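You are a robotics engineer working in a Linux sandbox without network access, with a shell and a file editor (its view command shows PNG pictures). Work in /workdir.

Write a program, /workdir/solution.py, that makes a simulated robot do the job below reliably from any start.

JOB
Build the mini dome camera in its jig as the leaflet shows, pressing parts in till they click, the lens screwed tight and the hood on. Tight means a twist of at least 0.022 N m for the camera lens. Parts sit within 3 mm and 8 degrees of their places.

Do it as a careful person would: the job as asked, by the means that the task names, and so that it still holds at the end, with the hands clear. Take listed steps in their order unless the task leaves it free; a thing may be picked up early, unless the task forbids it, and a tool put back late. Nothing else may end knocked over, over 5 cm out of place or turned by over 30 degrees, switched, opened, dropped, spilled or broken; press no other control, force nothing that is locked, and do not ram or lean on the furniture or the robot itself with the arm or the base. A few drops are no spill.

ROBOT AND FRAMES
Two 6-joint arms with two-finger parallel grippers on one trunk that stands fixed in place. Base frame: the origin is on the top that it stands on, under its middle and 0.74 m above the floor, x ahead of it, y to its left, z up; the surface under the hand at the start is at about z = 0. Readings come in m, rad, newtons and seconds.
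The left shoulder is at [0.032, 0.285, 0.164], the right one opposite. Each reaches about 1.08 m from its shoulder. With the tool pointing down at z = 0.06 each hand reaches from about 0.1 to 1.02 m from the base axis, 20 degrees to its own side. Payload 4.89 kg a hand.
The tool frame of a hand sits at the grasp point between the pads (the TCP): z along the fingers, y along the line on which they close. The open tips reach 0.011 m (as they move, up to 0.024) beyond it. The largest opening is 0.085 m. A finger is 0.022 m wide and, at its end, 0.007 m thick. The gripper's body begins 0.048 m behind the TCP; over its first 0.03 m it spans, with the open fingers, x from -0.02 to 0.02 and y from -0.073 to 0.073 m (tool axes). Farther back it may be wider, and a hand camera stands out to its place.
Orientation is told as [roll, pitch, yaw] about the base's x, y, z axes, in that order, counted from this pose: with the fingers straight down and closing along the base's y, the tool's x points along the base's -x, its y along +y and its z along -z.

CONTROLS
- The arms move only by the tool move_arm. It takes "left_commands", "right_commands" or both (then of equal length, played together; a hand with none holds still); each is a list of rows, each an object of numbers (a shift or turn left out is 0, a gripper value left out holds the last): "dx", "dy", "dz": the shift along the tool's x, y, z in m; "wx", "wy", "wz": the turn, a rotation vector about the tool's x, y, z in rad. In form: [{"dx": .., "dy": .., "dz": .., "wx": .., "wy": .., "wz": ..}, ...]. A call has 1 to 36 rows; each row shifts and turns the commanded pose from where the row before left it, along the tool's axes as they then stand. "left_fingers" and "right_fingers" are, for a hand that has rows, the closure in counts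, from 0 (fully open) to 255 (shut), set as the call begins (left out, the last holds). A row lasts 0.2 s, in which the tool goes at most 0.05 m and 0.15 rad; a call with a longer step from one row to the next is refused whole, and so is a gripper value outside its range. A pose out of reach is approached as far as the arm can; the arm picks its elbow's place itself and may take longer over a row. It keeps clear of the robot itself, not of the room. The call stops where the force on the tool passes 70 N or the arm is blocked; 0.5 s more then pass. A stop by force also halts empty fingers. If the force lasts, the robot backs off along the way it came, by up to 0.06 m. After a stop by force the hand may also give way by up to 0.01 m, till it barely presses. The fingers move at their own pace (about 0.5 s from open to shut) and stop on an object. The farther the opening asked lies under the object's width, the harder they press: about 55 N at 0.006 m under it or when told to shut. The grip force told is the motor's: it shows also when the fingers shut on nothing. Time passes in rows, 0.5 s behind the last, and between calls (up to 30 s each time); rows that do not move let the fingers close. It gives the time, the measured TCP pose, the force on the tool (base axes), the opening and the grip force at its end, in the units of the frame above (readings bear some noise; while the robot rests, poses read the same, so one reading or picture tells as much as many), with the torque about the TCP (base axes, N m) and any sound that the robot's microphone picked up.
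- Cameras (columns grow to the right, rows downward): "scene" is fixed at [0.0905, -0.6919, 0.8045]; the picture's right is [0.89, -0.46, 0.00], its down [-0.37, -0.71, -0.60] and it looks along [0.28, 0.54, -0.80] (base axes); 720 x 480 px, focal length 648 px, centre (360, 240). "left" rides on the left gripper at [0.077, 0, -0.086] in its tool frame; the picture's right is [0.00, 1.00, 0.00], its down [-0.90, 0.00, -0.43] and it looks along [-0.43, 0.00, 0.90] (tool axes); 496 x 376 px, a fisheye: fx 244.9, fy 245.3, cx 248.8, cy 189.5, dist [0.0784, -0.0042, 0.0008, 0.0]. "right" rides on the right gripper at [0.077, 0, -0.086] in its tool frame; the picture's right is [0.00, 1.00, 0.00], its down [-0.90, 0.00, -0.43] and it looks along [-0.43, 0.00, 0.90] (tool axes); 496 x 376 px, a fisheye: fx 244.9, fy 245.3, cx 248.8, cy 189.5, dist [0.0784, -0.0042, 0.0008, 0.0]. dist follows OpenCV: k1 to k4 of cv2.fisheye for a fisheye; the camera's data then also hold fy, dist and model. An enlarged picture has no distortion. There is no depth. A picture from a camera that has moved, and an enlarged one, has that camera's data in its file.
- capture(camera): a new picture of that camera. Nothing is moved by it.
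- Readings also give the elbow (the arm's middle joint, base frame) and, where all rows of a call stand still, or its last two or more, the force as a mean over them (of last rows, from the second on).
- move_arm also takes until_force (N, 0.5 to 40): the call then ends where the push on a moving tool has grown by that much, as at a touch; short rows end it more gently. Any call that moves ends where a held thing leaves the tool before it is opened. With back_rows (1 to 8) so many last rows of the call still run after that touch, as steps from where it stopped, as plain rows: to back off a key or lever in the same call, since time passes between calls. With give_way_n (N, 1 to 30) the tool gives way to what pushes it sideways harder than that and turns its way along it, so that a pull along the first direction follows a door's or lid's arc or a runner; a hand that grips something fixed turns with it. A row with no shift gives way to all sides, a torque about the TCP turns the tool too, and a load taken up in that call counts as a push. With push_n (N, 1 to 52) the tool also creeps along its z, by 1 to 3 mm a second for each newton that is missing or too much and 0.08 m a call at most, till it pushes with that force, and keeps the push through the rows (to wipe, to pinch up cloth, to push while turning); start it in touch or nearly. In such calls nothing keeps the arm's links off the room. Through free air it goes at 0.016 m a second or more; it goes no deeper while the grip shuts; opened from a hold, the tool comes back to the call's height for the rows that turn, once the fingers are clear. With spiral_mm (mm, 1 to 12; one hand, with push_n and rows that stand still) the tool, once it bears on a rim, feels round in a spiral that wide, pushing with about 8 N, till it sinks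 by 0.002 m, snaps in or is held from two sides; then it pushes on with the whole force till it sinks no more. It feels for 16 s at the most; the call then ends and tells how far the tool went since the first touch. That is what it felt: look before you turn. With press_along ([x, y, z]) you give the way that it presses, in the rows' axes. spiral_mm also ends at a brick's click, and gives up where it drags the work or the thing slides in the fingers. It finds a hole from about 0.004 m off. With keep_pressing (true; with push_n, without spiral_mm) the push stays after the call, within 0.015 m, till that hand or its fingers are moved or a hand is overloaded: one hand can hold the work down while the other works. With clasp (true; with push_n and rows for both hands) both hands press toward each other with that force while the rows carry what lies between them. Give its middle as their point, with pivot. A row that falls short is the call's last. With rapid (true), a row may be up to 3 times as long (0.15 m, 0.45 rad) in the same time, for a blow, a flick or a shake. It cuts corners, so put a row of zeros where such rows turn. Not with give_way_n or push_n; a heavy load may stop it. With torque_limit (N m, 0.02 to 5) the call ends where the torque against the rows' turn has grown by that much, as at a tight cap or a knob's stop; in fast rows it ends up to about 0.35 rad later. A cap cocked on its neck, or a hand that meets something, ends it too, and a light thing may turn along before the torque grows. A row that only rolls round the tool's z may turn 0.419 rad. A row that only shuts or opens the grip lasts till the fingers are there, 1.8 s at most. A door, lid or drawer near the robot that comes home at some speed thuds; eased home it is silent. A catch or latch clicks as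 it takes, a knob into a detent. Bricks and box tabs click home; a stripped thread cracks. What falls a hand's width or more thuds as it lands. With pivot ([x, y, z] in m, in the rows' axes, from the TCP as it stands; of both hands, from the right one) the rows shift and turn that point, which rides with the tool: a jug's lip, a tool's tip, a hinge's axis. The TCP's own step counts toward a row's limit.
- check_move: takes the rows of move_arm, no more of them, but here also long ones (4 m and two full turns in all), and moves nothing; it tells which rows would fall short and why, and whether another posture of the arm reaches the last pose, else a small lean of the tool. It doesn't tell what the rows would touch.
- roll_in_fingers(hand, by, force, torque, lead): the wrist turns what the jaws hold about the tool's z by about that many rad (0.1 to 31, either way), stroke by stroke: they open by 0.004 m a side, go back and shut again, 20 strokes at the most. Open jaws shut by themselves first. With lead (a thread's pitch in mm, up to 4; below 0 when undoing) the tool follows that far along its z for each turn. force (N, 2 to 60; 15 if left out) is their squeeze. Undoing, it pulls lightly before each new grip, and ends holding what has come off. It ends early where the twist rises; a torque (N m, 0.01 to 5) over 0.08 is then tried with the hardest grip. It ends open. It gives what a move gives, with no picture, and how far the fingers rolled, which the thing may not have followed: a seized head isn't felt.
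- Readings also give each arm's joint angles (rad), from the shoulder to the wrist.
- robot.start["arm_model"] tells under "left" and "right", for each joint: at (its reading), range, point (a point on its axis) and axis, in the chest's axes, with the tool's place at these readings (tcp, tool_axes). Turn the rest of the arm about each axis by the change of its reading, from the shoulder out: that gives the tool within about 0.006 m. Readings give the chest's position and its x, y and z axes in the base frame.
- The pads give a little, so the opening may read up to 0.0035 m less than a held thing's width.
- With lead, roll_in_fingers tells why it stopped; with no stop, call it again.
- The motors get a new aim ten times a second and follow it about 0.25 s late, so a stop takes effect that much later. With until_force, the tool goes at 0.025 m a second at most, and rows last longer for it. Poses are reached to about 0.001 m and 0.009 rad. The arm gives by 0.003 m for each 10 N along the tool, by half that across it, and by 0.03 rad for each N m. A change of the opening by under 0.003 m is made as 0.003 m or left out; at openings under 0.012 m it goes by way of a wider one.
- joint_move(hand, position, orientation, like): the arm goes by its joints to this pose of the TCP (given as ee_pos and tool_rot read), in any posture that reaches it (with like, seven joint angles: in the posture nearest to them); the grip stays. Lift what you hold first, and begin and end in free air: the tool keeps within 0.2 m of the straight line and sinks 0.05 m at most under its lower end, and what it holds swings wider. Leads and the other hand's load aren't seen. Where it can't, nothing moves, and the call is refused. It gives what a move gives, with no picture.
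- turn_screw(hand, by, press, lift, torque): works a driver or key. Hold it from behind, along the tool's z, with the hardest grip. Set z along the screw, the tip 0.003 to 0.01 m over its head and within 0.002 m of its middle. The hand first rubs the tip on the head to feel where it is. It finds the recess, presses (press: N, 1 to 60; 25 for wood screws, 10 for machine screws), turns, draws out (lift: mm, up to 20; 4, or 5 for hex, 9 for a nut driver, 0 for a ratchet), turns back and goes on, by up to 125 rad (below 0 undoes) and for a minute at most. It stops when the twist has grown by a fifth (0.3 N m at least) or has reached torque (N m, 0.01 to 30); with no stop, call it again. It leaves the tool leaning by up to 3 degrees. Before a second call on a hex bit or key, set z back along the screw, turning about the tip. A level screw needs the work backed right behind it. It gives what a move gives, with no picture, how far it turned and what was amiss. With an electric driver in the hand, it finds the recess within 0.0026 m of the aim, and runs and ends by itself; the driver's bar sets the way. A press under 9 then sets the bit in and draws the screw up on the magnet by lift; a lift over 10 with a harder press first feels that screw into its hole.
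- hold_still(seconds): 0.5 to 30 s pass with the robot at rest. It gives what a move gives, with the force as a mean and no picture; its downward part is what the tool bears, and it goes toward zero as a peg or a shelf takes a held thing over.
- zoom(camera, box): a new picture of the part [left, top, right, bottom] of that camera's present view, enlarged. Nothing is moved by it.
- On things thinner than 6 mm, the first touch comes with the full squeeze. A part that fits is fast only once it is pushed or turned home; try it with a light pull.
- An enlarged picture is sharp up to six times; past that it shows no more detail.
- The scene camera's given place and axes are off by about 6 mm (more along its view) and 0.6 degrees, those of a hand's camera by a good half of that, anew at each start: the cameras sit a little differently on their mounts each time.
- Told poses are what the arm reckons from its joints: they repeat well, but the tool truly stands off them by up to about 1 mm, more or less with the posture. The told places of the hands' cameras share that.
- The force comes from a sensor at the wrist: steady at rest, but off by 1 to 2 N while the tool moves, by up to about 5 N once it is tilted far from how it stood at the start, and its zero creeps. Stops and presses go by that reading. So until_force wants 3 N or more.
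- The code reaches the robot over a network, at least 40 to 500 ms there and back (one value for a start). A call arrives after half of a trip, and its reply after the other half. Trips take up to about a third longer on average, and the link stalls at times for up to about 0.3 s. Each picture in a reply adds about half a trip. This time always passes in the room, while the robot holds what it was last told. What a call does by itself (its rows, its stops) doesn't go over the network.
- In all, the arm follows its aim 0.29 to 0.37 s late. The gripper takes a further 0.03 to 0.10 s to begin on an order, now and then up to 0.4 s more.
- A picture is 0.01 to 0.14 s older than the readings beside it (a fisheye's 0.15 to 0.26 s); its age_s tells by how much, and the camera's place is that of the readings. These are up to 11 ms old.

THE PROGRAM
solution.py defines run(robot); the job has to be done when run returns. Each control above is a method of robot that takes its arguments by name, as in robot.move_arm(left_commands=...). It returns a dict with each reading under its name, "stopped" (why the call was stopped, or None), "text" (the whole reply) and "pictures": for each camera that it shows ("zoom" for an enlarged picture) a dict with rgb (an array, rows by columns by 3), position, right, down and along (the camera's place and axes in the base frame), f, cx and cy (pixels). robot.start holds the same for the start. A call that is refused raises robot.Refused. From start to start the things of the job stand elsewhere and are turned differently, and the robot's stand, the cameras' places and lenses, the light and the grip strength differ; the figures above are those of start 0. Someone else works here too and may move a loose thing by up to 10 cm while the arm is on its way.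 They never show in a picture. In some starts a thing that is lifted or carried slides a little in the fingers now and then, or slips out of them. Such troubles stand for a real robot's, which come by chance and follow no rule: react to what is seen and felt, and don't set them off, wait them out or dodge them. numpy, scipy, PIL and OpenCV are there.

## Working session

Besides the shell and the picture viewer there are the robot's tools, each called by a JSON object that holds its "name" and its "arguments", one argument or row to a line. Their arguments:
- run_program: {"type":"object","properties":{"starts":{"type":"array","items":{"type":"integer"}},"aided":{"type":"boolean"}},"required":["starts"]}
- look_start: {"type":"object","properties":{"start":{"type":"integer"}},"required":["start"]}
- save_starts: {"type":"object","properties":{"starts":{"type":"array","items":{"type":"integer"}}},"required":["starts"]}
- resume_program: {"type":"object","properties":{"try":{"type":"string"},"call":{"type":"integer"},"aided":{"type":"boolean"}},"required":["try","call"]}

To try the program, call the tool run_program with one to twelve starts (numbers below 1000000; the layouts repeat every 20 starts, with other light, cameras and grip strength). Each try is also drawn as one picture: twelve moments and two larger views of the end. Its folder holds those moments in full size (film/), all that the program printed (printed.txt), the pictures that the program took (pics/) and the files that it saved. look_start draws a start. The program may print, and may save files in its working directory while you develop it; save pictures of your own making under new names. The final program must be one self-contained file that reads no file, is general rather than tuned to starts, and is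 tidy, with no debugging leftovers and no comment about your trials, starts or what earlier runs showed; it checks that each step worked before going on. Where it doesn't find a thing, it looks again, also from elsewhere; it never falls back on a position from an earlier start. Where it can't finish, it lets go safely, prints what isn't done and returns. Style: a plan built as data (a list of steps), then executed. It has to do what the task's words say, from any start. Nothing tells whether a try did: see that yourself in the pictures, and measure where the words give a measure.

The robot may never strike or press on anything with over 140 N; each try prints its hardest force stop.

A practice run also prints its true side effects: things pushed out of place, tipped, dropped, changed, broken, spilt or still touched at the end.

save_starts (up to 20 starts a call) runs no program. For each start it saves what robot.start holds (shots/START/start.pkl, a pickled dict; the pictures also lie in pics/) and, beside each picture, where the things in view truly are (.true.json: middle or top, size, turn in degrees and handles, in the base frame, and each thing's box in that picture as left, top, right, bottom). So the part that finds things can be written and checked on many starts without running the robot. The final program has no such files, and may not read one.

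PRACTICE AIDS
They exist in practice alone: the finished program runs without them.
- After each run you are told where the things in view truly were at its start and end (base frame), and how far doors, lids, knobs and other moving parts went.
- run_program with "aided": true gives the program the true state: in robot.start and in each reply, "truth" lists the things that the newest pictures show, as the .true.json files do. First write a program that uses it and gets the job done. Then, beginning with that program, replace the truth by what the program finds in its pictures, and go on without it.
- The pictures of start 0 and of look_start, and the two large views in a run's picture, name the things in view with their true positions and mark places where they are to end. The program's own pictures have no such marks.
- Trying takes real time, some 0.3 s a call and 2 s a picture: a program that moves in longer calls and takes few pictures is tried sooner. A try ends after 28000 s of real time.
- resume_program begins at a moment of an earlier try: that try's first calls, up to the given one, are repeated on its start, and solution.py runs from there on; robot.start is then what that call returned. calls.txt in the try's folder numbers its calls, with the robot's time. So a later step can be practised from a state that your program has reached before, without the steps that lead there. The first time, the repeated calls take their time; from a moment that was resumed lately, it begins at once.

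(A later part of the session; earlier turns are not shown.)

```bash
cd /workdir/dev; cat c_view.py d_arms.py
```

```text
# ---------------------------------------------------------------- pictures and fitting shapes to them

# Colours as log(red / green), log(blue / green) and log(brightness), each against the kit board's: mean, then spread.
COLOURS = {
    "board": ((0.00, 0.00, 0.00), (0.04, 0.04, 0.35)),
    "pale": ((0.17, -0.18, 0.15), (0.05, 0.07, 0.40)),
    "dark": ((0.11, -0.08, -1.00), (0.07, 0.08, 0.42)),
    "blue": ((-0.10, 0.24, -0.50), (0.10, 0.11, 0.40)),
    "gold": ((0.34, -0.80, -0.45), (0.10, 0.28, 0.50)),
    "green": ((-0.40, -0.48, -0.70), (0.22, 0.16, 0.45)),
    "orange": ((0.74, -0.56, -0.35), (0.14, 0.18, 0.45)),
    "red": ((0.65, -0.12, -0.45), (0.24, 0.08, 0.45)),
}
LOOKS = {"white": "pale", "cream": "pale", "metal": "pale", "glass": "dark"}


def board_colour(pictures):
    """The kit board's colour as one camera shows it: the bluest large area in its pictures."""
    pixels = np.vstack([cv2.blur(rgb, (7, 7))[::4, ::4].reshape(-1, 3) for rgb in pictures]) + 6.0
    blueness = pixels[:, 2] / pixels[:, 1]
    return np.median(pixels[blueness > np.percentile(blueness, 96) * 0.975], axis=0)


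def sample(image, pixels):
    """The image's values at pixel positions, given as an array (rows, columns, 2)."""
    pixels = pixels.astype(np.float32) - 0.5
    return cv2.remap(image, pixels[..., 0], pixels[..., 1], cv2.INTER_LINEAR, borderMode=cv2.BORDER_REPLICATE)


def cut_out(maps, corner, size):
    """A window of the maps, with zeros where it lies outside them."""
    window = np.zeros((len(maps), *size[::-1]), np.float32)
    low, high = np.clip([corner, corner + size], 0, maps.shape[:0:-1])
    if (high > low).all():
        (left, top), (right, bottom) = low - corner, high - corner
        window[:, top:bottom, left:right] = maps[:, low[1]:high[1], low[0]:high[0]]
    return window


def camera_pose(picture):
    axes = np.transpose([picture["right"], picture["down"], picture["along"]])
    return pose(picture["position"], Rotation.from_matrix(axes).as_matrix())


class View:
    """An enlarged picture of a hand camera, with the bodies that stood in its way."""

    def __init__(self, picture, mount, bodies=(), board_colour=None):
        self.told = camera_pose(picture)
        self.camera = self.told @ mount
        self.focal, self.centre = picture["f"], np.array([picture["cx"], picture["cy"]])
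        self.rgb = np.ascontiguousarray(picture["rgb"])
        self.size = np.array(self.rgb.shape[1::-1])
        self.bodies, self.board_colour, self.reduced = list(bodies), board_colour, {}
        self.tone = cv2.GaussianBlur(np.sqrt(self.rgb.astype(np.float32) + 4), (0, 0), 1.0)
        self.grain = float(np.median(np.linalg.norm(np.diff(self.tone, axis=0), axis=2))) + 0.004

    @property
    def eye(self):
        return self.camera[:3, 3]

    def relative_to(self, origin):
        """The same view, told in another frame."""
        view = copy(self)
        view.camera = inverse(origin) @ self.camera
        view.bodies = [(shape, inverse(origin) @ place) for shape, place in self.bodies]
        return view

    def project(self, points, camera=None):
        local = apply(inverse(self.camera if camera is None else camera), points)
        return self.centre + self.focal * local[..., :2] / local[..., 2:]

    def on_level(self, pixels, z):
        """Where the rays through these pixels meet the level z."""
        flat = (np.asarray(pixels, float) - self.centre) / self.focal
        rays = np.concatenate([flat, np.ones_like(flat[..., :1])], -1) @ self.camera[:3, :3].T
        return self.eye + rays * (z - self.eye[2]) / rays[..., 2:]

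    def covers(self, pixels, margin=3):
        return ((pixels > margin) & (pixels < self.size - margin)).all(-1)

    def sees(self, point, margin=0):
        return self.pixel_size(point) > 0 and bool(self.covers(self.project(point), margin))

    def pixel_size(self, point):
        return float((point - self.eye) @ self.camera[:3, 2]) / self.focal

    @cached_property
    def colour_maps(self):
        """For each colour, how likely each pixel is to have it."""
        logs = np.log((cv2.GaussianBlur(self.rgb.astype(np.float32), (0, 0), 1.0) + 6) / np.float32(self.board_colour))
        hue = np.stack([logs[..., 0] - logs[..., 1], logs[..., 2] - logs[..., 1], logs.mean(2)])
        odds = np.array([(1 + (((hue - mean[:, None, None]) / spread[:, None, None]) ** 2).sum(0) / 8) ** -5.5 / spread.prod()
                         for mean, spread in np.float32(list(COLOURS.values()))])
        return odds / odds.sum(0)

    def clues(self, shrink):
        """Shrunk maps of edges in eight directions and of the colours: above zero for, below zero against."""
        if shrink not in self.reduced:
            def shrunk(image):
                return cv2.resize(image, None, fx=1 / shrink, fy=1 / shrink, interpolation=cv2.INTER_AREA)

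            across, down = (cv2.Sobel(shrunk(self.tone), -1, *order) / 8 for order in ((1, 0), (0, 1)))
            cosine, sine = (across ** 2 - down ** 2).sum(2), 2 * (across * down).sum(2)
            power, near = np.hypot(cosine, sine) + 1e-9, np.ones((3, 3))
            ridges = power / (power + (4 * self.grain) ** 2 * shrink) * power / cv2.dilate(power, near)
            facing = [np.maximum(0, cosine * np.cos(a) + sine * np.sin(a)) / power for a in np.arange(8) * np.pi / 4]
            edges = [cv2.GaussianBlur(cv2.dilate(np.float32(ridges * each ** 2), near), (0, 0), 1.0) for each in facing]
            self.reduced[shrink] = np.array([*edges, *map(shrunk, self.colour_maps)]) - np.float32(0.3)
        return self.reduced[shrink]

    def patches(self, colour, z, size):
        """The middle, on the level z, and the length of each patch that has a colour, in shade or under glare too."""
        maps = dict(zip(COLOURS, self.colour_maps))
        masks = [cv2.morphologyEx(maps[colour], cv2.MORPH_CLOSE, np.ones((5, 5))) > 0.5]
        masks += [maps["board"] < 0.5] * (colour in ("dark", "pale"))
        if colour == "dark":
            span = int(1.2 * size / self.pixel_size(self.on_level(self.centre, z)))
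            masks.append(cv2.morphologyEx(np.log(self.tone.mean(2)), cv2.MORPH_BLACKHAT, np.ones((span, span))) > 0.17)
        for mask in masks:
            mask = cv2.morphologyEx(np.uint8(mask), cv2.MORPH_OPEN, np.ones((3, 3)))
            for border in cv2.findContours(mask, cv2.RETR_LIST, cv2.CHAIN_APPROX_SIMPLE)[0]:
                middle, radius = cv2.minEnclosingCircle(border)
                if -cv2.contourArea(border, True) > (0.1 if colour == "orange" else 0.7) * radius ** 2:
                    point = self.on_level(middle, z)
                    yield point, 2 * radius * self.pixel_size(point)

    def spill(self, shape, place, colour):
        """How much of a colour shows just outside a shape, where there should be none."""
        rim = cv2.convexHull(np.float32(self.project(apply(place, shape.corners))))[:, 0]
        rim = np.vstack([rim, (rim + np.roll(rim, 1, 0)) / 2])
        middle = (rim.min(0) + rim.max(0)) / 2
        return float(sample(self.colour_maps[list(COLOURS).index(colour)], (middle + 1.3 * (rim - middle))[None]).mean())

    def faces_of(self, shape, place, count, others=()):
        """Pixels of visible surface points, their colours, and weights that add up to the share that nothing hides."""
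        points, faces = shape.scatter(count)
        points, keep = apply(place, points), shape.faces_toward(place, self.eye)[faces]
        keep[keep] = in_sight(points[keep], self.eye, [(shape, place)])
        colours = np.array([list(COLOURS).index(LOOKS.get(paint, paint)) for paint in shape.paints[faces[keep]]], int)
        weights = np.bincount(colours)[colours] ** -0.5
        free = in_sight(points[keep], self.eye, [*self.bodies, *others])
        return self.project(points[keep][free]), colours[free], weights[free] / (weights.sum() + 1e-9)

    def evidence(self, shape, place, offsets, others=()):
        """How far the picture speaks for the shape lying at each of the offsets from a place."""
        middle = apply(place, shape.middle) if shape.radius < 0.1 else self.on_level(self.centre, place[2, 3])
        size = min(shape.radius, 55 * MM)
        shrink = max(1.0, round(size / self.pixel_size(middle) / 15) / 2)
        _, pixels, normals = self.edges_of(shape, place, 50 * shape.radius / size, others, margin=-200)
        dots, colours, weights = self.faces_of(shape, place, 200, others)
        layers = np.r_[np.round(np.arctan2(normals[:, 1], normals[:, 0]) * 8 / np.pi).astype(int) % 8, 8 + colours]
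        weights = np.r_[np.full(len(pixels), 0.6 * weights.sum() / (len(pixels) + 5)), 0.4 * weights].astype(np.float32)
        spots = (np.clip(np.vstack([pixels, dots]), -200, self.size + 200) // shrink).astype(int)
        shifts = np.round((self.project(middle + offsets) - self.project(middle)) / shrink).astype(int)
        if not len(spots):
            return np.zeros(len(offsets))
        corner, window = spots.min(0) + shifts.min(0), np.ptp(shifts, axis=0) + 1
        maps = cut_out(self.clues(shrink), corner, np.ptp(spots, axis=0) + window)
        spots, shifts = spots - spots.min(0), shifts - shifts.min(0)
        total = np.tensordot(weights, sliding_window_view(maps, window[::-1], (1, 2))[layers, spots[:, 1], spots[:, 0]], 1)
        return total[shifts[:, 1], shifts[:, 0]]

    def edges_of(self, shape, place, count, others=(), margin=3):
        """Visible outline points of a shape (its own frame), their pixels and their normals there."""
        points, directions = outline(shape, place, self.eye, 2 * np.pi * shape.radius / count)
        world = apply(place, points)
        pixels = self.project(world)
        keep = self.covers(pixels, margin)
        keep[keep] = in_sight(world[keep], self.eye, [*self.bodies, *others, (shape, place)])
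        along = unit(self.project(apply(place, points + 1e-4 * directions)) - pixels)
        return points[keep], pixels[keep], along[keep][:, ::-1] * [1, -1]

    def nearest_edges(self, pixels, normals, reach):
        """For each outline point: how far along its normal the picture has an edge, and how clear it is."""
        steps = np.arange(-np.ceil(reach) - 2, np.ceil(reach) + 2.1, 0.5)
        line = pixels[:, None] + steps[:, None] * normals[:, None]
        aside = (normals[:, ::-1] * [1.5, -1.5])[:, None]
        tones = (sample(self.tone, line - aside) + sample(self.tone, line) + sample(self.tone, line + aside)) / 3
        slope = np.linalg.norm(tones[:, 2:] - tones[:, :-2], axis=2)
        before, here, after = slope[:, :-2], slope[:, 1:-1], slope[:, 2:]
        offsets = steps[2:-2]
        clearness = here ** 2 / (here ** 2 + (4 * self.grain) ** 2)
        merit = ((here >= before) & (here > after)) * clearness * here ** 0.4 * np.exp(-(offsets / reach) ** 2)
        best = np.arange(len(pixels)), merit.argmax(1)
        bend = np.minimum(before[best] - 2 * here[best] + after[best], -1e-9)
        found = offsets[best[1]] + np.clip(0.25 * (before[best] - after[best]) / bend, -0.5, 0.5)
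        return found, clearness[best] * (merit[best] > 0)


def adjust(shape, views, arrange, spreads, reaches, others=(), start=None, count=110):
    """Finds the values for which arrange(values) -> (pose, cameras) lays the shape on the pictures' edges.

    spreads tells how far each value is expected to lie from zero. Also gives the share of the outline that is met.
    """
    values, spreads, support = np.zeros(len(spreads)) if start is None else start, np.asarray(spreads, float), 0.0
    for reach in reaches:
        place, cameras = arrange(values)
        pairs = []
        for number, (view, camera) in enumerate(zip(views, cameras)):
            view.camera = camera
            points, pixels, normals = view.edges_of(shape, place, count, others)
            if len(points):
                found, clearness = view.nearest_edges(pixels, normals, reach)
                pairs.append((number, points, normals, (pixels * normals).sum(1) + found, clearness))
        if not pairs:
            return values, 0.0

        def misses(trial):
            place, cameras = arrange(trial)
            return np.concatenate([(views[n].project(apply(place, points), cameras[n]) * normals).sum(1) - aim
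                                   for n, points, normals, aim, _ in pairs])

        clearness = np.concatenate([pair[-1] for pair in pairs])
        miss = misses(values)
        slopes = np.stack([(misses(values + 1e-5 * row) - miss) / 1e-5 for row in np.eye(len(values))], 1)
        step = np.zeros(len(values))
        for _ in range(4):
            weights = 0.1 * clearness / (1 + ((miss + slopes @ step) / (0.3 * reach)) ** 2)
            step = -np.linalg.solve(slopes.T @ (weights[:, None] * slopes) + np.diag(spreads ** -2),
                                    slopes.T @ (weights * miss) + values / spreads ** 2)
        values = values + step
        support = float(np.mean(clearness * np.exp(-((miss + slopes @ step) / 1.5) ** 2)))
    for view, camera in zip(views, arrange(values)[1]):
        view.camera = camera
    return values, support


def refine(shape, place, views, spreads, slack, others=()):
    """The pose that fits the pictures best, from one that is off by the slack at most, and its merit from 0 to 1."""
    centred, cameras = place @ pose(shape.middle), [view.camera for view in views]

    def arrange(values):
        return nudged(centred, values) @ pose(-shape.middle), cameras

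    reach = np.clip(slack / min(view.pixel_size(centred[:3, 3]) for view in views), 3, 25)
    values, support = adjust(shape, views, arrange, spreads, np.geomspace(reach, 2, 6), others)
    place, agreement, count = arrange(values)[0], 0.0, 1e-6
    for view in views:
        dots, colours, weights = view.faces_of(shape, place, 300, others)
        inside = view.covers(dots)
        columns, rows = dots[inside].astype(int).T
        agreement += weights[inside] @ view.colour_maps[colours[inside], rows, columns]
        count += weights[inside].sum()
    return place, (0.65 * support + 0.35 * agreement / count) * min(1.0, count / 0.6)


def best(fits):
    return max(fits, key=lambda fit: fit[1], default=(None, 0.0))


def lattice(span, step, heights=(0.0,)):
    side = np.arange(-span, span + step / 2, step)
    return np.stack(np.meshgrid(side, side, heights), -1).reshape(-1, 3)


def match(shape, guesses, offsets, views, spreads, others=(), tries=3):
    """The best pose, and its merit, among guesses that may each be shifted by one of the offsets."""
    ranked = []
    for place in guesses:
        near = [view for view in views if view.sees(apply(place, shape.middle))]
        if near:
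            total = sum(view.evidence(shape, place, offsets, others) for view in near) / len(near)
            total -= np.abs(offsets[:, 2])
            ranked.append((total.max(), shifted(place, offsets[total.argmax()]), near))
    ranked.sort(key=lambda entry: -entry[0])
    slack = 0.13 * min(shape.radius, 55 * MM)
    return best(refine(shape, place, near, spreads, slack, others) for _, place, near in ranked[:tries])


# ---------------------------------------------------------------- the arms

STILL = {"dz": 0.0}
WRIST = -0.24 * Z     # in the tool's frame
ELBOW_ROOM = 0.26     # how far a wrist has to keep from the axis of either shoulder
WIDE_OPEN = 85 * MM


def tool_down(position, yaw=0.0):
    return pose(position, turn(yaw * Z) @ np.diag([-1.0, 1.0, -1.0]))


def tip_length(opening):
    """How far the fingertips reach beyond the tool's origin at an opening."""
    return MM * np.interp(opening / MM, [0, 8, 18, 35, 52, 68, 85], [24, 24.4, 24.2, 23.3, 20.6, 16.8, 11.1])


@cache
def hand_boxes(opening):
    """The gripper as boxes (low corner, high corner) in the tool's frame."""
    side, tip = opening / 2 / MM, tip_length(opening) / MM
    finger = [((-11, side, tip - 6), (11, side + 7, tip)), ((-11, side, tip - 42), (11, side + 13, tip - 6)),
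              ((-14, side + 2, tip - 62), (14, side + 31, tip - 40))]
    mirrored = [((low[0], -high[1], low[2]), (high[0], -low[1], high[2])) for low, high in finger]
    knuckles = 63 + 0.28 * side
    body = [((-20, -knuckles, -95), (20, knuckles, -46)), ((-38, -42, -260), (38, 42, -85)),
            ((-55, -30, -122), (-30, 30, -83)), ((38, -20, -135), (100, 20, -80))]
    return MM * np.array(finger + mirrored + body)


@cache
def hand_points(opening):
    """Points on the gripper's boxes, closest together on the fingertips."""
    clouds = []
    for number, (low, high) in enumerate(hand_boxes(opening)):
        spacing = 2.5 * MM if number in (0, 3) else 8 * MM if number < 6 else 25 * MM
        lines = [np.linspace(start, end, int((end - start) / spacing) + 2) for start, end in zip(low, high)]
        grid = np.stack(np.meshgrid(*lines), -1).reshape(-1, 3)
        clouds.append(grid[(np.isclose(grid, low) | np.isclose(grid, high)).sum(1) > 1])
    return np.vstack(clouds)


class Arm:
    """One arm: its kinematics, its readings and its straight moves."""

    def __init__(self, robot, readings, side):
        self.robot, self.readings, self.side = robot, readings, side
        self.sign = 1 if side == "left" else -1
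        model, real = readings["arm_model"][side], [0, 1, 3, 4, 5, 6]
        chest = pose(readings["chest position"], np.transpose(readings["chest axes"]))
        self.zero, self.limits = np.array(model["at"])[real], np.array(model["range"])[real]
        self.points = apply(chest, model["point"])[real]
        self.axes = unit(np.array(model["axis"])[real]) @ chest[:3, :3].T
        self.rest = chest @ pose(model["tcp"], Rotation.from_matrix(np.transpose(model["tool_axes"])).as_matrix())
        self.lens = readings["pictures"][side]
        self.camera_on_tool = inverse(self.tool) @ camera_pose(self.lens)
        self.shoulders = self.points[0] * np.array([[1, 1, 0], [1, -1, 0]])
        self.mount, self.board_colour = np.eye(4), None
        self.part = self.grip = self.hold = None   # what the hand holds, how, and its pose in the tool's frame

    def reading(self, name):
        return np.array(self.readings[f"{self.side}_{name}"])

    @property
    def tool(self):
        lean = Rotation.from_euler("xyz", self.reading("tool_rot")).as_matrix()
        return pose(self.reading("ee_pos"), lean @ tool_down((0, 0, 0))[:3, :3])

    @property
    def opening(self):
        return float(self.reading("grip_width"))

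    @property
    def fingers(self):
        boxes = hand_boxes(self.opening)[:6] / MM
        return Shape(*(block(*(high - low)[:2], low[2], high[2], "dark", (low + high)[:2] / 2) for low, high in boxes)), self.tool

    def forward(self, joints):
        """The tool's pose, and each joint's axis and a point on it."""
        chain, axes, points = np.eye(4), [], []
        for axis, point, rotation in zip(self.axes, self.points, turn((joints - self.zero)[:, None] * self.axes)):
            axes.append(chain[:3, :3] @ axis)
            points.append(apply(chain, point))
            chain = chain @ pose(point - rotation @ point, rotation)
        return chain @ self.rest, np.array(axes), np.array(points)

    def outward(self, tool):
        """The shift that brings the wrist far enough from the shoulders."""
        spans = apply(tool, WRIST) * [1, 1, 0] - self.shoulders
        return (unit(spans) * np.maximum(0, ELBOW_ROOM - np.linalg.norm(spans, axis=1))[:, None]).sum(0)

    def solve(self, goal, margin=0.12):
        """The joint angles that put the tool at the goal, or None where they would be near a limit."""
        joints = self.zero.copy()
        for weight in [0] * 3 + [1] * 14:
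            tool, axes, points = self.forward(joints)
            swing = Rotation.from_matrix(shortest_turn(tool[:3, 2], goal[:3, 2])).as_rotvec()
            miss = np.r_[goal[:3, 3] - tool[:3, 3], weight * swing]
            if weight and np.linalg.norm(miss) < 1e-3:
                roll = turn_between(tool, goal) @ axes[5]
                joints[5] = (joints[5] + roll + np.pi) % (2 * np.pi) - np.pi
                return joints if (np.abs(joints - self.limits.mean(1)) < np.ptp(self.limits, axis=1) / 2 - margin).all() else None
            slopes = np.vstack([np.cross(axes, tool[:3, 3] - points).T, axes.T])
            step = np.linalg.solve(slopes.T @ slopes + 1e-5 * np.eye(6), slopes.T @ miss)
            joints += step / max(1.0, np.abs(step).max() / 0.6)
        return None

    def way(self, goals, stride=0.035):
        """Poses that lead straight from goal to goal, rolling the way round that the wrist allows."""
        way, wrist = [self.tool], self.reading("joint angles")[-1]
        sense = np.sign(self.axes[5] @ self.rest[:3, 2])
        for goal in goals:
            here = way[-1]
            swing = Rotation.from_matrix(shortest_turn(here[:3, 2], goal[:3, 2])).as_rotvec()
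            roll = turn_between(pose(rotation=turn(swing) @ here[:3, :3]), goal) @ goal[:3, 2]
            joints = self.solve(goal, margin=0)
            if joints is not None:
                roll += 2 * np.pi * round((sense * (joints[5] - wrist) - roll) / (2 * np.pi))
                wrist = joints[5]
            count = int(np.ceil(max(distance(here, goal) / stride, np.hypot(np.linalg.norm(swing), roll) / 0.14)))
            way += [nudged(here, share * np.r_[goal[:3, 3] - here[:3, 3], swing]) @ spin(share * roll)
                    for share in np.linspace(0, 1, count + 1)[1:]]
        return way

    def call(self, control, **arguments):
        reply = getattr(self.robot, control)(**arguments)
        self.readings.update((name, value) for name, value in reply.items() if name.startswith(("left_", "right_")))
        for line in reply["text"].splitlines():
            if line.startswith("heard"):
                self.readings["clicks"] += line.count("snap") - line.count("pop")
        return reply

    def play(self, rows, opening=None, **options):
        if opening is not None:
            options[f"{self.side}_fingers"] = int(np.clip(round(255 * (1 - opening / WIDE_OPEN)), 0, 255))
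        for first in range(0, len(rows), 36):
            reply = self.call("move_arm", **{f"{self.side}_commands": rows[first:first + 36]}, **options)
            if reply["stopped"]:
                break
        return reply

    def follow(self, way, **options):
        """Goes along the poses; tells whether the tool got to the last."""
        steps = [inverse(before) @ after for before, after in zip(way, way[1:])]
        rows = [dict(zip(("dx", "dy", "dz", "wx", "wy", "wz"), np.r_[step[:3, 3], turn_between(np.eye(4), step)].tolist()))
                for step in steps]
        reply = self.play(rows + [STILL] * 2, **options)
        return (not reply["stopped"] and distance(self.tool, way[-1]) < 8 * MM
                and np.linalg.norm(turn_between(self.tool, way[-1])) < 0.05)

    def move(self, *goals, stride=0.035, **options):
        return self.follow(self.way(goals, stride), **options)

    def feel_to(self, goal, force=6):
        """Goes gently toward the goal; tells whether it got there without meeting anything."""
        return self.move(goal, stride=0.004, until_force=force)

    def settle(self, goal, within=0.4 * MM):
        """Works off what the joints lag behind."""
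        for _ in range(8):
            miss = np.r_[goal[:3, 3] - self.tool[:3, 3], turn_between(self.tool, goal)]
            if np.linalg.norm(miss * [1, 1, 0.5, 0.04, 0.04, 0.04]) < within or not self.feel_to(nudged(self.tool, 0.7 * miss)):
                return

    def set_opening(self, opening):
        self.play([STILL] * 3, opening)

    def press(self, force, rows=8, **options):
        """Presses straight down."""
        self.play([STILL] * rows, push_n=force, press_along=(-self.tool[2, :3]).tolist(), **options)

    def twist(self):
        """The mean torque about the upright that the wrist feels at rest."""
        return np.mean([self.call("hold_still", seconds=0.5)[f"{self.side}_ft_torque"][2] for _ in range(8)])

    def look(self, point, radius):
        """An enlarged picture of what lies within the radius of a point."""
        ray = apply(inverse(self.tool @ self.camera_on_tool @ self.mount), point)
        off_axis = angle_between(ray, Z)
        bent = off_axis * (1 + sum(k * off_axis ** (2 * n + 2) for n, k in enumerate(self.lens["dist"])))
        middle = np.array([self.lens["cx"], self.lens["cy"]]) + self.lens["f"] * bent * unit(ray[:2])
        size = np.array(self.lens["rgb"].shape[1::-1])
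        half = int(np.clip(self.lens["f"] * radius / np.linalg.norm(ray), 42, size[1] / 2 - 1))
        middle = np.clip(middle, half, size - half).astype(int)
        picture = self.call("zoom", camera=self.side, box=np.r_[middle - half, middle + half].tolist())["pictures"]["zoom"]
        return View(picture, self.mount, [self.fingers], self.board_colour)
```

```bash
cd /workdir/dev; cat e_bench.py f_grips.py
```

```text
# ---------------------------------------------------------------- finding things

RESTING = (3 * MM, 3 * MM, 3 * MM, 0.12, 0.12, 0.2)   # how far a fit may stray from its guess
LEVEL = (3 * MM, 3 * MM, 0.3 * MM, 0.002, 0.002, 0.1)
UNMOVED = (1.5 * MM, 1.5 * MM, 0.1 * MM, 0.001, 0.001, 0.02)
GLIMPSED, FOUND, SURE = 0.35, 0.5, 0.68               # merits
MIDWAY = np.array([0.38, 0, 0])                       # where both arms reach well


def resting_turns(part, attitudes):
    """The different looks of a part in these attitudes, as rotation matrices."""
    for down in attitudes:
        axial = abs(down[2]) > 0.99
        span = 2 * np.pi if not axial else 2 * np.pi / part.symmetry if part.symmetry else 0.1
        for yaw in np.arange(0, span - 0.01, np.pi / 12):
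            yield turn(yaw * Z) @ shortest_turn(down, -Z)


def leaning_turns(rotation, leans=(0.22, 0.44)):
    return [turn(lean * way) @ rotation for lean in leans for way in circle(1, 0, count=8)]


class Bench:
    """What is known to lie where."""

    def __init__(self):
        self.places, self.last_seen = {}, {}
        self.fitted = [BASE]
        self.board = self.leaflet = None
        self.stands = np.empty((0, 3))

    def ground(self, points):
        """The height of the table or the kit board under the points."""
        if self.board is None:
            return np.full(np.shape(points)[:-1], BOARD_TOP)
        local = apply(inverse(self.board), points) - KIT_BOARD.middle
        return BOARD_TOP * (np.abs(local[..., :2]) < KIT_BOARD.corners.max(0)[:2] - KIT_BOARD.middle[:2] + MM).all(-1)

    def behind_leaflet(self, points, beside=5 * MM):
        """How deep the points lie in the space that the leaning leaflet takes."""
        local = apply(inverse(self.leaflet), points)
        depth = local @ np.array([np.sin(np.pi / 3), 0, -np.cos(np.pi / 3)]) + 2 * MM
        width, top = LEAFLET.corners.max(0)[1:]
        return np.minimum(np.minimum(depth, top - local[..., 2]), width + beside - np.abs(local[..., 1]))

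    def middle(self, part):
        return apply(self.places[part], part.shape.middle)

    def lose(self, part):
        self.last_seen[part] = self.middle(part)
        del self.places[part]

    def bodies(self, without=()):
        return [(part.shape, place) for part, place in self.places.items() if part not in without]

    def points(self, without=()):
        """Points on the stands and the parts."""
        return np.vstack([self.stands, *(apply(place, part.cloud) for part, place in self.places.items() if part not in without)])

    def free_spot(self, part):
        """A point on the kit board with room for a part and a hand, within easy reach."""
        spots = apply(self.board, [(x, y, 0) for x in np.arange(-0.03, 0.15, 0.02) for y in np.arange(-0.28, 0.29, 0.02)])
        room = cKDTree(self.points(without=[part])[:, :2]).query(spots[:, :2])[0]
        return spots[np.argmax(np.minimum(room, part.shape.radius + 0.05) - 0.05 * np.linalg.norm(spots - MIDWAY, axis=1))]

    def resting(self, part, rotation, point):
        """The pose of a part that rests, turned so, with its middle over a point."""
        beneath = self.stands[np.linalg.norm(self.stands[:, :2] - point[:2], axis=1) < 0.55 * part.shape.radius]
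        level = max([self.ground(point), *beneath[:, 2]])
        middle = rotation @ part.shape.middle
        return pose([*(point - middle)[:2], level - (part.shape.corners @ rotation[2]).min()], rotation)

    def level_off(self, part, place):
        """The exact resting pose where the part is close to one, else its pose as it is."""
        turns = np.array([(place @ turned)[:3, :3] for turned in part.spins(360)])
        downs = np.einsum("tij,aj->tai", turns, part.attitudes)
        number, attitude = np.unravel_index(downs[..., 2].argmin(), downs.shape[:2])
        down, middle = downs[number, attitude], apply(place, part.shape.middle)
        rested = self.resting(part, shortest_turn(down, -Z) @ turns[number], middle)
        near = angle_between(down, -Z) < 0.1 and np.linalg.norm(apply(rested, part.shape.middle) - middle) < 2.2 * MM
        return rested if near else place @ pose(rotation=place[:3, :3].T @ turns[number])

    def lying_on(self, part):
        """The loose parts that reach over a part, so that it can't be lifted."""
        below = apply(self.places[part], part.cloud)
        plan = cKDTree(below[:, :2])
        for other, place in self.places.items():
            if other is not part and other not in self.fitted:
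                above = apply(place, other.cloud)
                apart, nearest = plan.query(above[:, :2], distance_upper_bound=1.5 * MM)
                over = np.isfinite(apart)
                if over.sum() > 10 and np.mean(above[over, 2] - below[nearest[over], 2]) > 0:
                    yield other

    def taken(self, point, part):
        """Whether the leaflet, a bare stand or another known part explains what shows at a point."""
        if self.leaflet is not None and self.behind_leaflet(point, 0) > 0:
            return True
        return any(other is not part and other.shape.radius > 0.6 * part.shape.radius
                   and np.linalg.norm((apply(place, other.cloud) - point)[:, :2], axis=1).min() < 0.2 * part.shape.radius
                   and (part, other) not in ((RING, CIRCUIT_BOARD), (CIRCUIT_BOARD, RING))
                   for other, place in self.places.items())

    def clues_to(self, part, views):
        """Points where patches of the part's colour and size show."""
        points, size = [], 2 * part.shape.radius
        least = 0.55 if part.paint == "dark" else 0.3
        for view in views:
            for colour in ("pale", "dark") if part is HOOD else [part.paint]:
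                for point, length in view.patches(colour, BOARD_TOP + part.shape.middle[2], size):
                    if least * size < length < 1.35 * size and not self.taken(point, part):
                        points.append((abs(np.log(length / (0.9 * size))), point))
        chosen = []
        for _, point in sorted(points, key=lambda entry: entry[0]):
            if all(np.linalg.norm(point - other) > 0.25 * size for other in chosen):
                chosen.append(point)
        return chosen

    def fit(self, part, views, point, thorough, believed=None):
        """The part's best pose near a point, and its merit."""
        radius, others = part.shape.radius, self.bodies(without=[part])
        offsets = lattice(0.6 * radius + 3 * MM, radius / 20, np.arange(-8 * MM, 13 * MM, max(2 * MM, radius / 12)))

        def best_of(rotations, guesses=()):
            guesses = [*guesses, *(self.resting(part, rotation, point) for rotation in rotations)]
            place, merit = match(part.shape, guesses, offsets, views, RESTING, others)
            if place is None:
                return None, 0.0
            spill = min((view.spill(part.shape, place, part.paint) for view in views if view.sees(point)), default=0)
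            return place, merit - 0.25 * spill * (part.paint == "dark") + 0.04 * min(0.0, place[2, 2])

        usual = part.attitudes[:4] if thorough or part.paint != "dark" else part.attitudes[:1]
        fits = [best_of(resting_turns(part, [down])) for down in usual]
        if believed is not None:
            fits += [best_of([], [believed])]
        if thorough and best(fits)[1] < SURE:
            fits += [best_of(resting_turns(part, part.attitudes[4:]))]
        if (thorough or part is RING) and 0 < best(fits)[1] < SURE:
            fits += [best_of(leaning_turns(best(fits)[0][:3, :3]))]
        return best(fits)

    def spot(self, parts, views, thorough):
        """Notes where each of the missing among some parts shows best; of look-alikes at one spot, the best fit gets it."""
        parts = [part for part in parts if part not in self.places]
        fits = [(*self.fit(part, views, point, thorough), part) for part in parts for point in self.clues_to(part, views)]
        for place, merit, part in sorted(fits, key=lambda fit: -fit[1]):
            if merit > FOUND and part not in self.places and not self.taken(apply(place, part.shape.middle), part):
                self.places[part] = place

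    def find_base(self, views):
        """The base's pose and its merit; the gland tells how it is turned."""
        rough = best(match(BASE.shape, [self.resting(BASE, np.eye(3), point)], lattice(40 * MM, 2 * MM), views, LEVEL)
                     for point in self.clues_to(BASE, views))
        if rough[0] is None:
            return rough
        turned = [rough[0] @ spin(yaw) for yaw in np.arange(-0.56, 0.57, 0.07)]
        return best([rough, match(BASE.shape, turned, lattice(2 * MM, 2 * MM), views, LEVEL)])

    def find_fixtures(self, views):
        base = self.places[BASE]
        values, _ = adjust(KIT_BOARD, views, lambda values: (nudged(base, values), [view.camera for view in views]),
                           LEVEL, (16, 10, 6, 3), count=500)
        self.board = nudged(base, values)
        self.stands = apply(self.board, STANDS.cloud())
        guess = self.board @ pose([240 * MM, 0, -BOARD_TOP])
        offsets = lattice(0.12, 2 * MM) @ self.board[:3, :3].T
        offsets = offsets[np.abs(offsets @ self.board[:3, 0]) < 19 * MM]
        views = [view for view in views if view.on_level(view.centre, 0)[0] > self.board[0, 3] + 0.1]
        total = sum(view.evidence(LEAFLET, guess, offsets) for view in views)
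        self.leaflet = refine(LEAFLET, shifted(guess, offsets[total.argmax()]), views, LEVEL, 4 * MM)[0]


def fit_mount(views, base):
    """How a camera really sits on its hand, from its pictures of the base; also the base's pose and the fit's support."""
    spreads = np.array([5 * MM, 5 * MM, 0.05 * MM, 1e-5, 1e-5, 0.05, 3.5 * MM, 3.5 * MM, 6 * MM, 0.005, 0.005, 0.005])
    base = pose([*base[:2, 3], BOARD_TOP], turn(turn_between(np.eye(4), base) * Z))
    middle, spots = apply(base, BASE.shape.middle), []
    for view in views:
        sight = unit(view.eye - middle) * np.linalg.norm(view.eye - middle) / 0.2
        guesses = [shifted(base, nearer * MM * sight) for nearer in range(-12, 13, 3)]
        place, _ = match(BASE.shape, guesses, lattice(22 * MM, 0.5 * MM), [view], (4 * MM,) * 3 + LEVEL[3:], tries=4)
        spots.append(apply(inverse(view.camera) @ place, BASE.shape.middle))

    def arrange(values):
        return nudged(base, values[:6]), [view.told @ nudged(np.eye(4), values[6:]) for view in views]

    def misses(values):
        place, cameras = arrange(values)
        expected = np.array([apply(inverse(camera) @ place, BASE.shape.middle) for camera in cameras])
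        ranges = np.linalg.norm(expected, axis=1) - np.linalg.norm(spots, axis=1)
        return np.r_[np.ravel(unit(expected) - unit(np.array(spots))) / 0.002, ranges / (1.5 * MM), values / spreads]

    rough = least_squares(misses, np.zeros(12), x_scale=spreads, loss="soft_l1").x
    values, support = adjust(BASE.shape, views, arrange, spreads, (5, 4, 3, 3, 2, 2), start=rough, count=150)
    base, cameras = arrange(values)
    yaw, _ = adjust(BASE_MARKS, views, lambda yaw: (base @ spin(yaw[0]), cameras), [0.1], (16, 12, 8, 5, 3, 2),
                    [(BASE.shape, base)], count=400)
    return nudged(np.eye(4), values[6:]), base @ spin(yaw[0]), support


# ---------------------------------------------------------------- choosing grips

ROOM = 5 * MM         # clearance beyond this brings nothing
MOST_TILT = 0.8       # of the tool, from straight down


@dataclass(frozen=True, eq=False)
class Grip:
    """The tool's pose in a part's frame, the width between the pads, and how second-rate the hold is."""
    tool: np.ndarray
    width: float
    cost: float = 0.0

    @property
    def openings(self):
        """Holding, and let go."""
        return self.width, min(WIDE_OPEN, max(self.width + 8 * MM, 14 * MM))


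@dataclass(frozen=True, eq=False)
class Stance:
    """An arm with a grip on a part that has a pose."""
    arm: Arm
    grip: Grip
    place: np.ndarray

    @property
    def tool(self):
        return self.place @ self.grip.tool


def hand_gap(tool, opening, points):
    """The least distance between a gripper and some points, as far as it matters; below zero inside."""
    local, least = apply(inverse(tool), points), ROOM
    for boxes in np.split(hand_boxes(opening), [6]):
        near = local
        for axis, low, high in zip(range(3), boxes.min((0, 1)) - ROOM, boxes.max((0, 1)) + ROOM):
            near = near[(near[:, axis] > low) & (near[:, axis] < high)]
        beyond = np.abs(near[:, None] - boxes.mean(1)) - np.ptp(boxes, axis=1) / 2
        beyond = beyond[beyond.max(2) < ROOM]
        least = (np.linalg.norm(np.maximum(beyond, 0), axis=1) + np.minimum(beyond.max(1), 0)).min(initial=least)
    return least


def squeeze_cost(gap):
    return np.inf if gap < 0.7 * MM else 1.5 * (1 - min(gap, ROOM) / ROOM) ** 2


def strain(arm, tool):
    """The cost of a pose for an arm; infinite out of its reach."""
    joints = None if arm.outward(tool).any() else arm.solve(tool)
    if joints is None:
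        return np.inf
    across = max(0.0, -arm.sign * tool[1, 3])
    return 0.03 * joints[5] ** 2 + 6 * across ** 2


def cheapest(options, finish, patience=np.inf):
    """Of (cost, option) pairs, the one that costs least with what finish(option) -> (cost, result) adds.

    patience limits how many more options are tried once one works.
    """
    winner = np.inf, None
    for cost, option in sorted(options, key=lambda entry: entry[0]):
        if cost + 0.05 >= winner[0] or patience < 0:
            break
        extra, result = finish(option)
        if cost + extra < winner[0]:
            winner = cost + extra, result
        patience -= winner[0] < np.inf
    return winner


@cache
def grips_on(part):
    """Every grip that touches the part with the pads alone."""
    grips = []
    for rank, pinch in enumerate(part.pinches):
        width = pinch.width * MM
        cloud = part.cloud[::1 + len(part.cloud) // 3000]
        first = -Z if abs(pinch.closing[2]) < 0.5 else unit(np.cross(pinch.closing, Y))
        for degrees in (*range(0, 360, 15), 7, -7, 83, -83, 97, -97):
            along = turn(np.radians(degrees) * pinch.closing) @ first
            for closing, aside, shallow in product((pinch.closing, -pinch.closing), (0, -8, 8), (0, 1.2)):
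                axes = np.transpose([np.cross(closing, along), closing, along])
                offset = [aside * MM, 0, (pinch.depth - shallow) * MM - tip_length(width)]
                tool = pose(np.array(pinch.middle) * MM + axes @ offset, axes)
                if hand_gap(tool, width + 1.5 * MM, cloud) > 0:
                    grips.append(Grip(tool, width, 0.5 * rank + 0.05 * abs(aside) + 0.7 * shallow))
    return grips


class Site:
    """A place for a part and what stands round it: tells what each grip costs there."""

    def __init__(self, bench, part, place, any_yaw=False):
        self.bench, self.part, self.known = bench, part, {}
        self.places = place @ np.array(part.spins(16 if abs(place[2, 2]) > 0.99 else 48))
        if any_yaw:
            middle = apply(place, part.shape.middle)
            self.places = np.array([pose(middle) @ spin(yaw) @ pose(-middle) @ place for yaw in np.arange(12) * np.pi / 6])
        points = bench.points(without=[part])
        aside = np.linalg.norm(points[:, :2] - place[:2, 3], axis=1) - part.shape.radius
        sparse = (aside < 25 * MM) | (np.arange(len(points)) % 4 == 0)
        self.obstacles = points[sparse & (aside < 0.07 + 1.5 * np.maximum(0, points[:, 2] - place[2, 3]))]

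    def crowding(self, tool, openings):
        """The cost of how near the hand comes to things; infinite where it would touch one."""
        gap = ROOM
        for opening in openings:
            points = apply(tool, hand_points(opening))
            if (points[:, 2] - self.bench.ground(points)).min() < 0.5 * MM:
                return np.inf
            obstacles = self.obstacles[self.obstacles[:, 2] > points[:, 2].min() - ROOM]
            gap = min(gap, -self.bench.behind_leaflet(points).max() - 4 * MM, hand_gap(tool, opening, obstacles))
        return squeeze_cost(gap)

    def tilt_costs(self, grip):
        """For each of the part's like poses, the cost of the tool's tilt."""
        tilts = np.arccos(np.clip(-(self.places @ grip.tool)[:, 2, 2], -1, 1))
        return np.where(tilts > MOST_TILT, np.inf, 4 * tilts ** 2)

    def stance(self, arm, grip):
        """The cost and the best of the stances that the part's symmetry allows with a grip."""
        if grip not in self.known:
            self.known[grip] = [(cost + self.crowding(place @ grip.tool, grip.openings), place)
                                for cost, place in zip(self.tilt_costs(grip), self.places) if cost < np.inf]
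        return cheapest([(cost + 0.03 * (1 + (place @ grip.tool)[0, 0]), place) for cost, place in self.known[grip]],
                        lambda place: (strain(arm, place @ grip.tool), Stance(arm, grip, place)), patience=3)

    def stances(self, arm, count):
        """Some of the best (cost, stance) pairs for an arm."""
        found = []
        for grip in sorted(grips_on(self.part), key=lambda grip: grip.cost + self.tilt_costs(grip).min()):
            if len(found) < count:
                cost, stance = self.stance(arm, grip)
                found += [(grip.cost + cost, stance)] if stance else []
        return found


def direct(start, end, arms):
    """The stances in which one arm takes a part at one site and sets it at another, or None."""
    def finish(option):
        arm, grip, tilts = option
        cost, take = start.stance(arm, grip)
        more, put = end.stance(arm, grip) if take else (np.inf, None)
        return cost + more - tilts, [take, put]

    tilts = [(grip, start.tilt_costs(grip).min() + end.tilt_costs(grip).min()) for grip in grips_on(start.part)]
    return cheapest([(grip.cost + tilt, (arm, grip, tilt)) for grip, tilt in tilts for arm in arms], finish, patience=60)[1]


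def meeting(site, giver, taker):
    """The cost, and the stances in which a part goes from the grip of one stance to that of another, above a site."""
    give, take = giver.grip, taker.grip

    def finish(turned):
        other = turned @ take.tool
        gap = min(min(hand_gap(give.tool, mine, apply(other, hand_points(theirs))),
                      hand_gap(other, theirs, apply(give.tool, hand_points(mine))))
                  for mine, theirs in zip(give.openings, take.openings[::-1]))
        if squeeze_cost(gap) == np.inf:
            return np.inf, None
        down = unit(give.tool[:3, 2] + other[:3, 2])
        across = giver.arm.sign * unit(other[:3, 2] - give.tool[:3, 2])
        upright = np.array([np.cross(across, -down), across, -down])

        def locate(place):
            pair = [Stance(giver.arm, give, place), Stance(taker.arm, take, place @ turned)]
            return sum(strain(each.arm, each.tool) + site.crowding(each.tool, each.grip.openings) for each in pair), pair

        cost, pair = cheapest([(0.4 * abs(yaw) + 3 * z, pose(site.places[0][:3, 3] + z * Z, turn(yaw * Z) @ upright))
                               for yaw in (0, -0.5, 0.5) for z in (0.14, 0.22)], locate)
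        return cost + squeeze_cost(gap), pair

    options = []
    for turned in site.part.spins(8):
        other = turned @ take.tool
        spread = angle_between(give.tool[:3, 2], other[:3, 2])
        if 1.2 < spread < 2.6:
            options.append((0.5 * abs(give.tool[:3, 1] @ other[:3, 1]) + (spread - np.pi / 2) ** 2, turned))
    return cheapest(options, finish)


def handed_over(start, end, arms):
    """The stances in which one arm takes a part and gives it, and the other receives it and sets it, or None."""
    between, options = Site(start.bench, start.part, pose(MIDWAY)), []

    def finish(option):
        cost, pair = meeting(between, *option)
        return cost, pair and [option[0], *pair, option[1]]

    for giver, taker in (arms, arms[::-1]):
        options += [(cost + more, (take, put))
                    for (cost, take), (more, put) in product(start.stances(giver, 40), end.stances(taker, 16))]
    return cheapest(options, finish, patience=150)[1]


def route(bench, part, end, arms):
    sites = Site(bench, part, bench.places[part]), Site(bench, part, end)
    return direct(*sites, arms) or handed_over(*sites, arms)


def route_aside(bench, part, arms):
    """The stances in which one arm moves a part to a free spot, upright if it can, or None."""
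    start, spot = Site(bench, part, bench.places[part]), bench.free_spot(part)
    downs = [(turned @ down, turned) for turned in start.places[:, :3, :3] for down in part.attitudes[:4]]
    down, rotation = min(downs, key=lambda entry: entry[0][2])
    for resting in (np.eye(3), shortest_turn(down, -Z) @ rotation):
        stances = direct(start, Site(bench, part, bench.resting(part, resting, spot), any_yaw=True), arms)
        if stances:
            return stances
    return None
```

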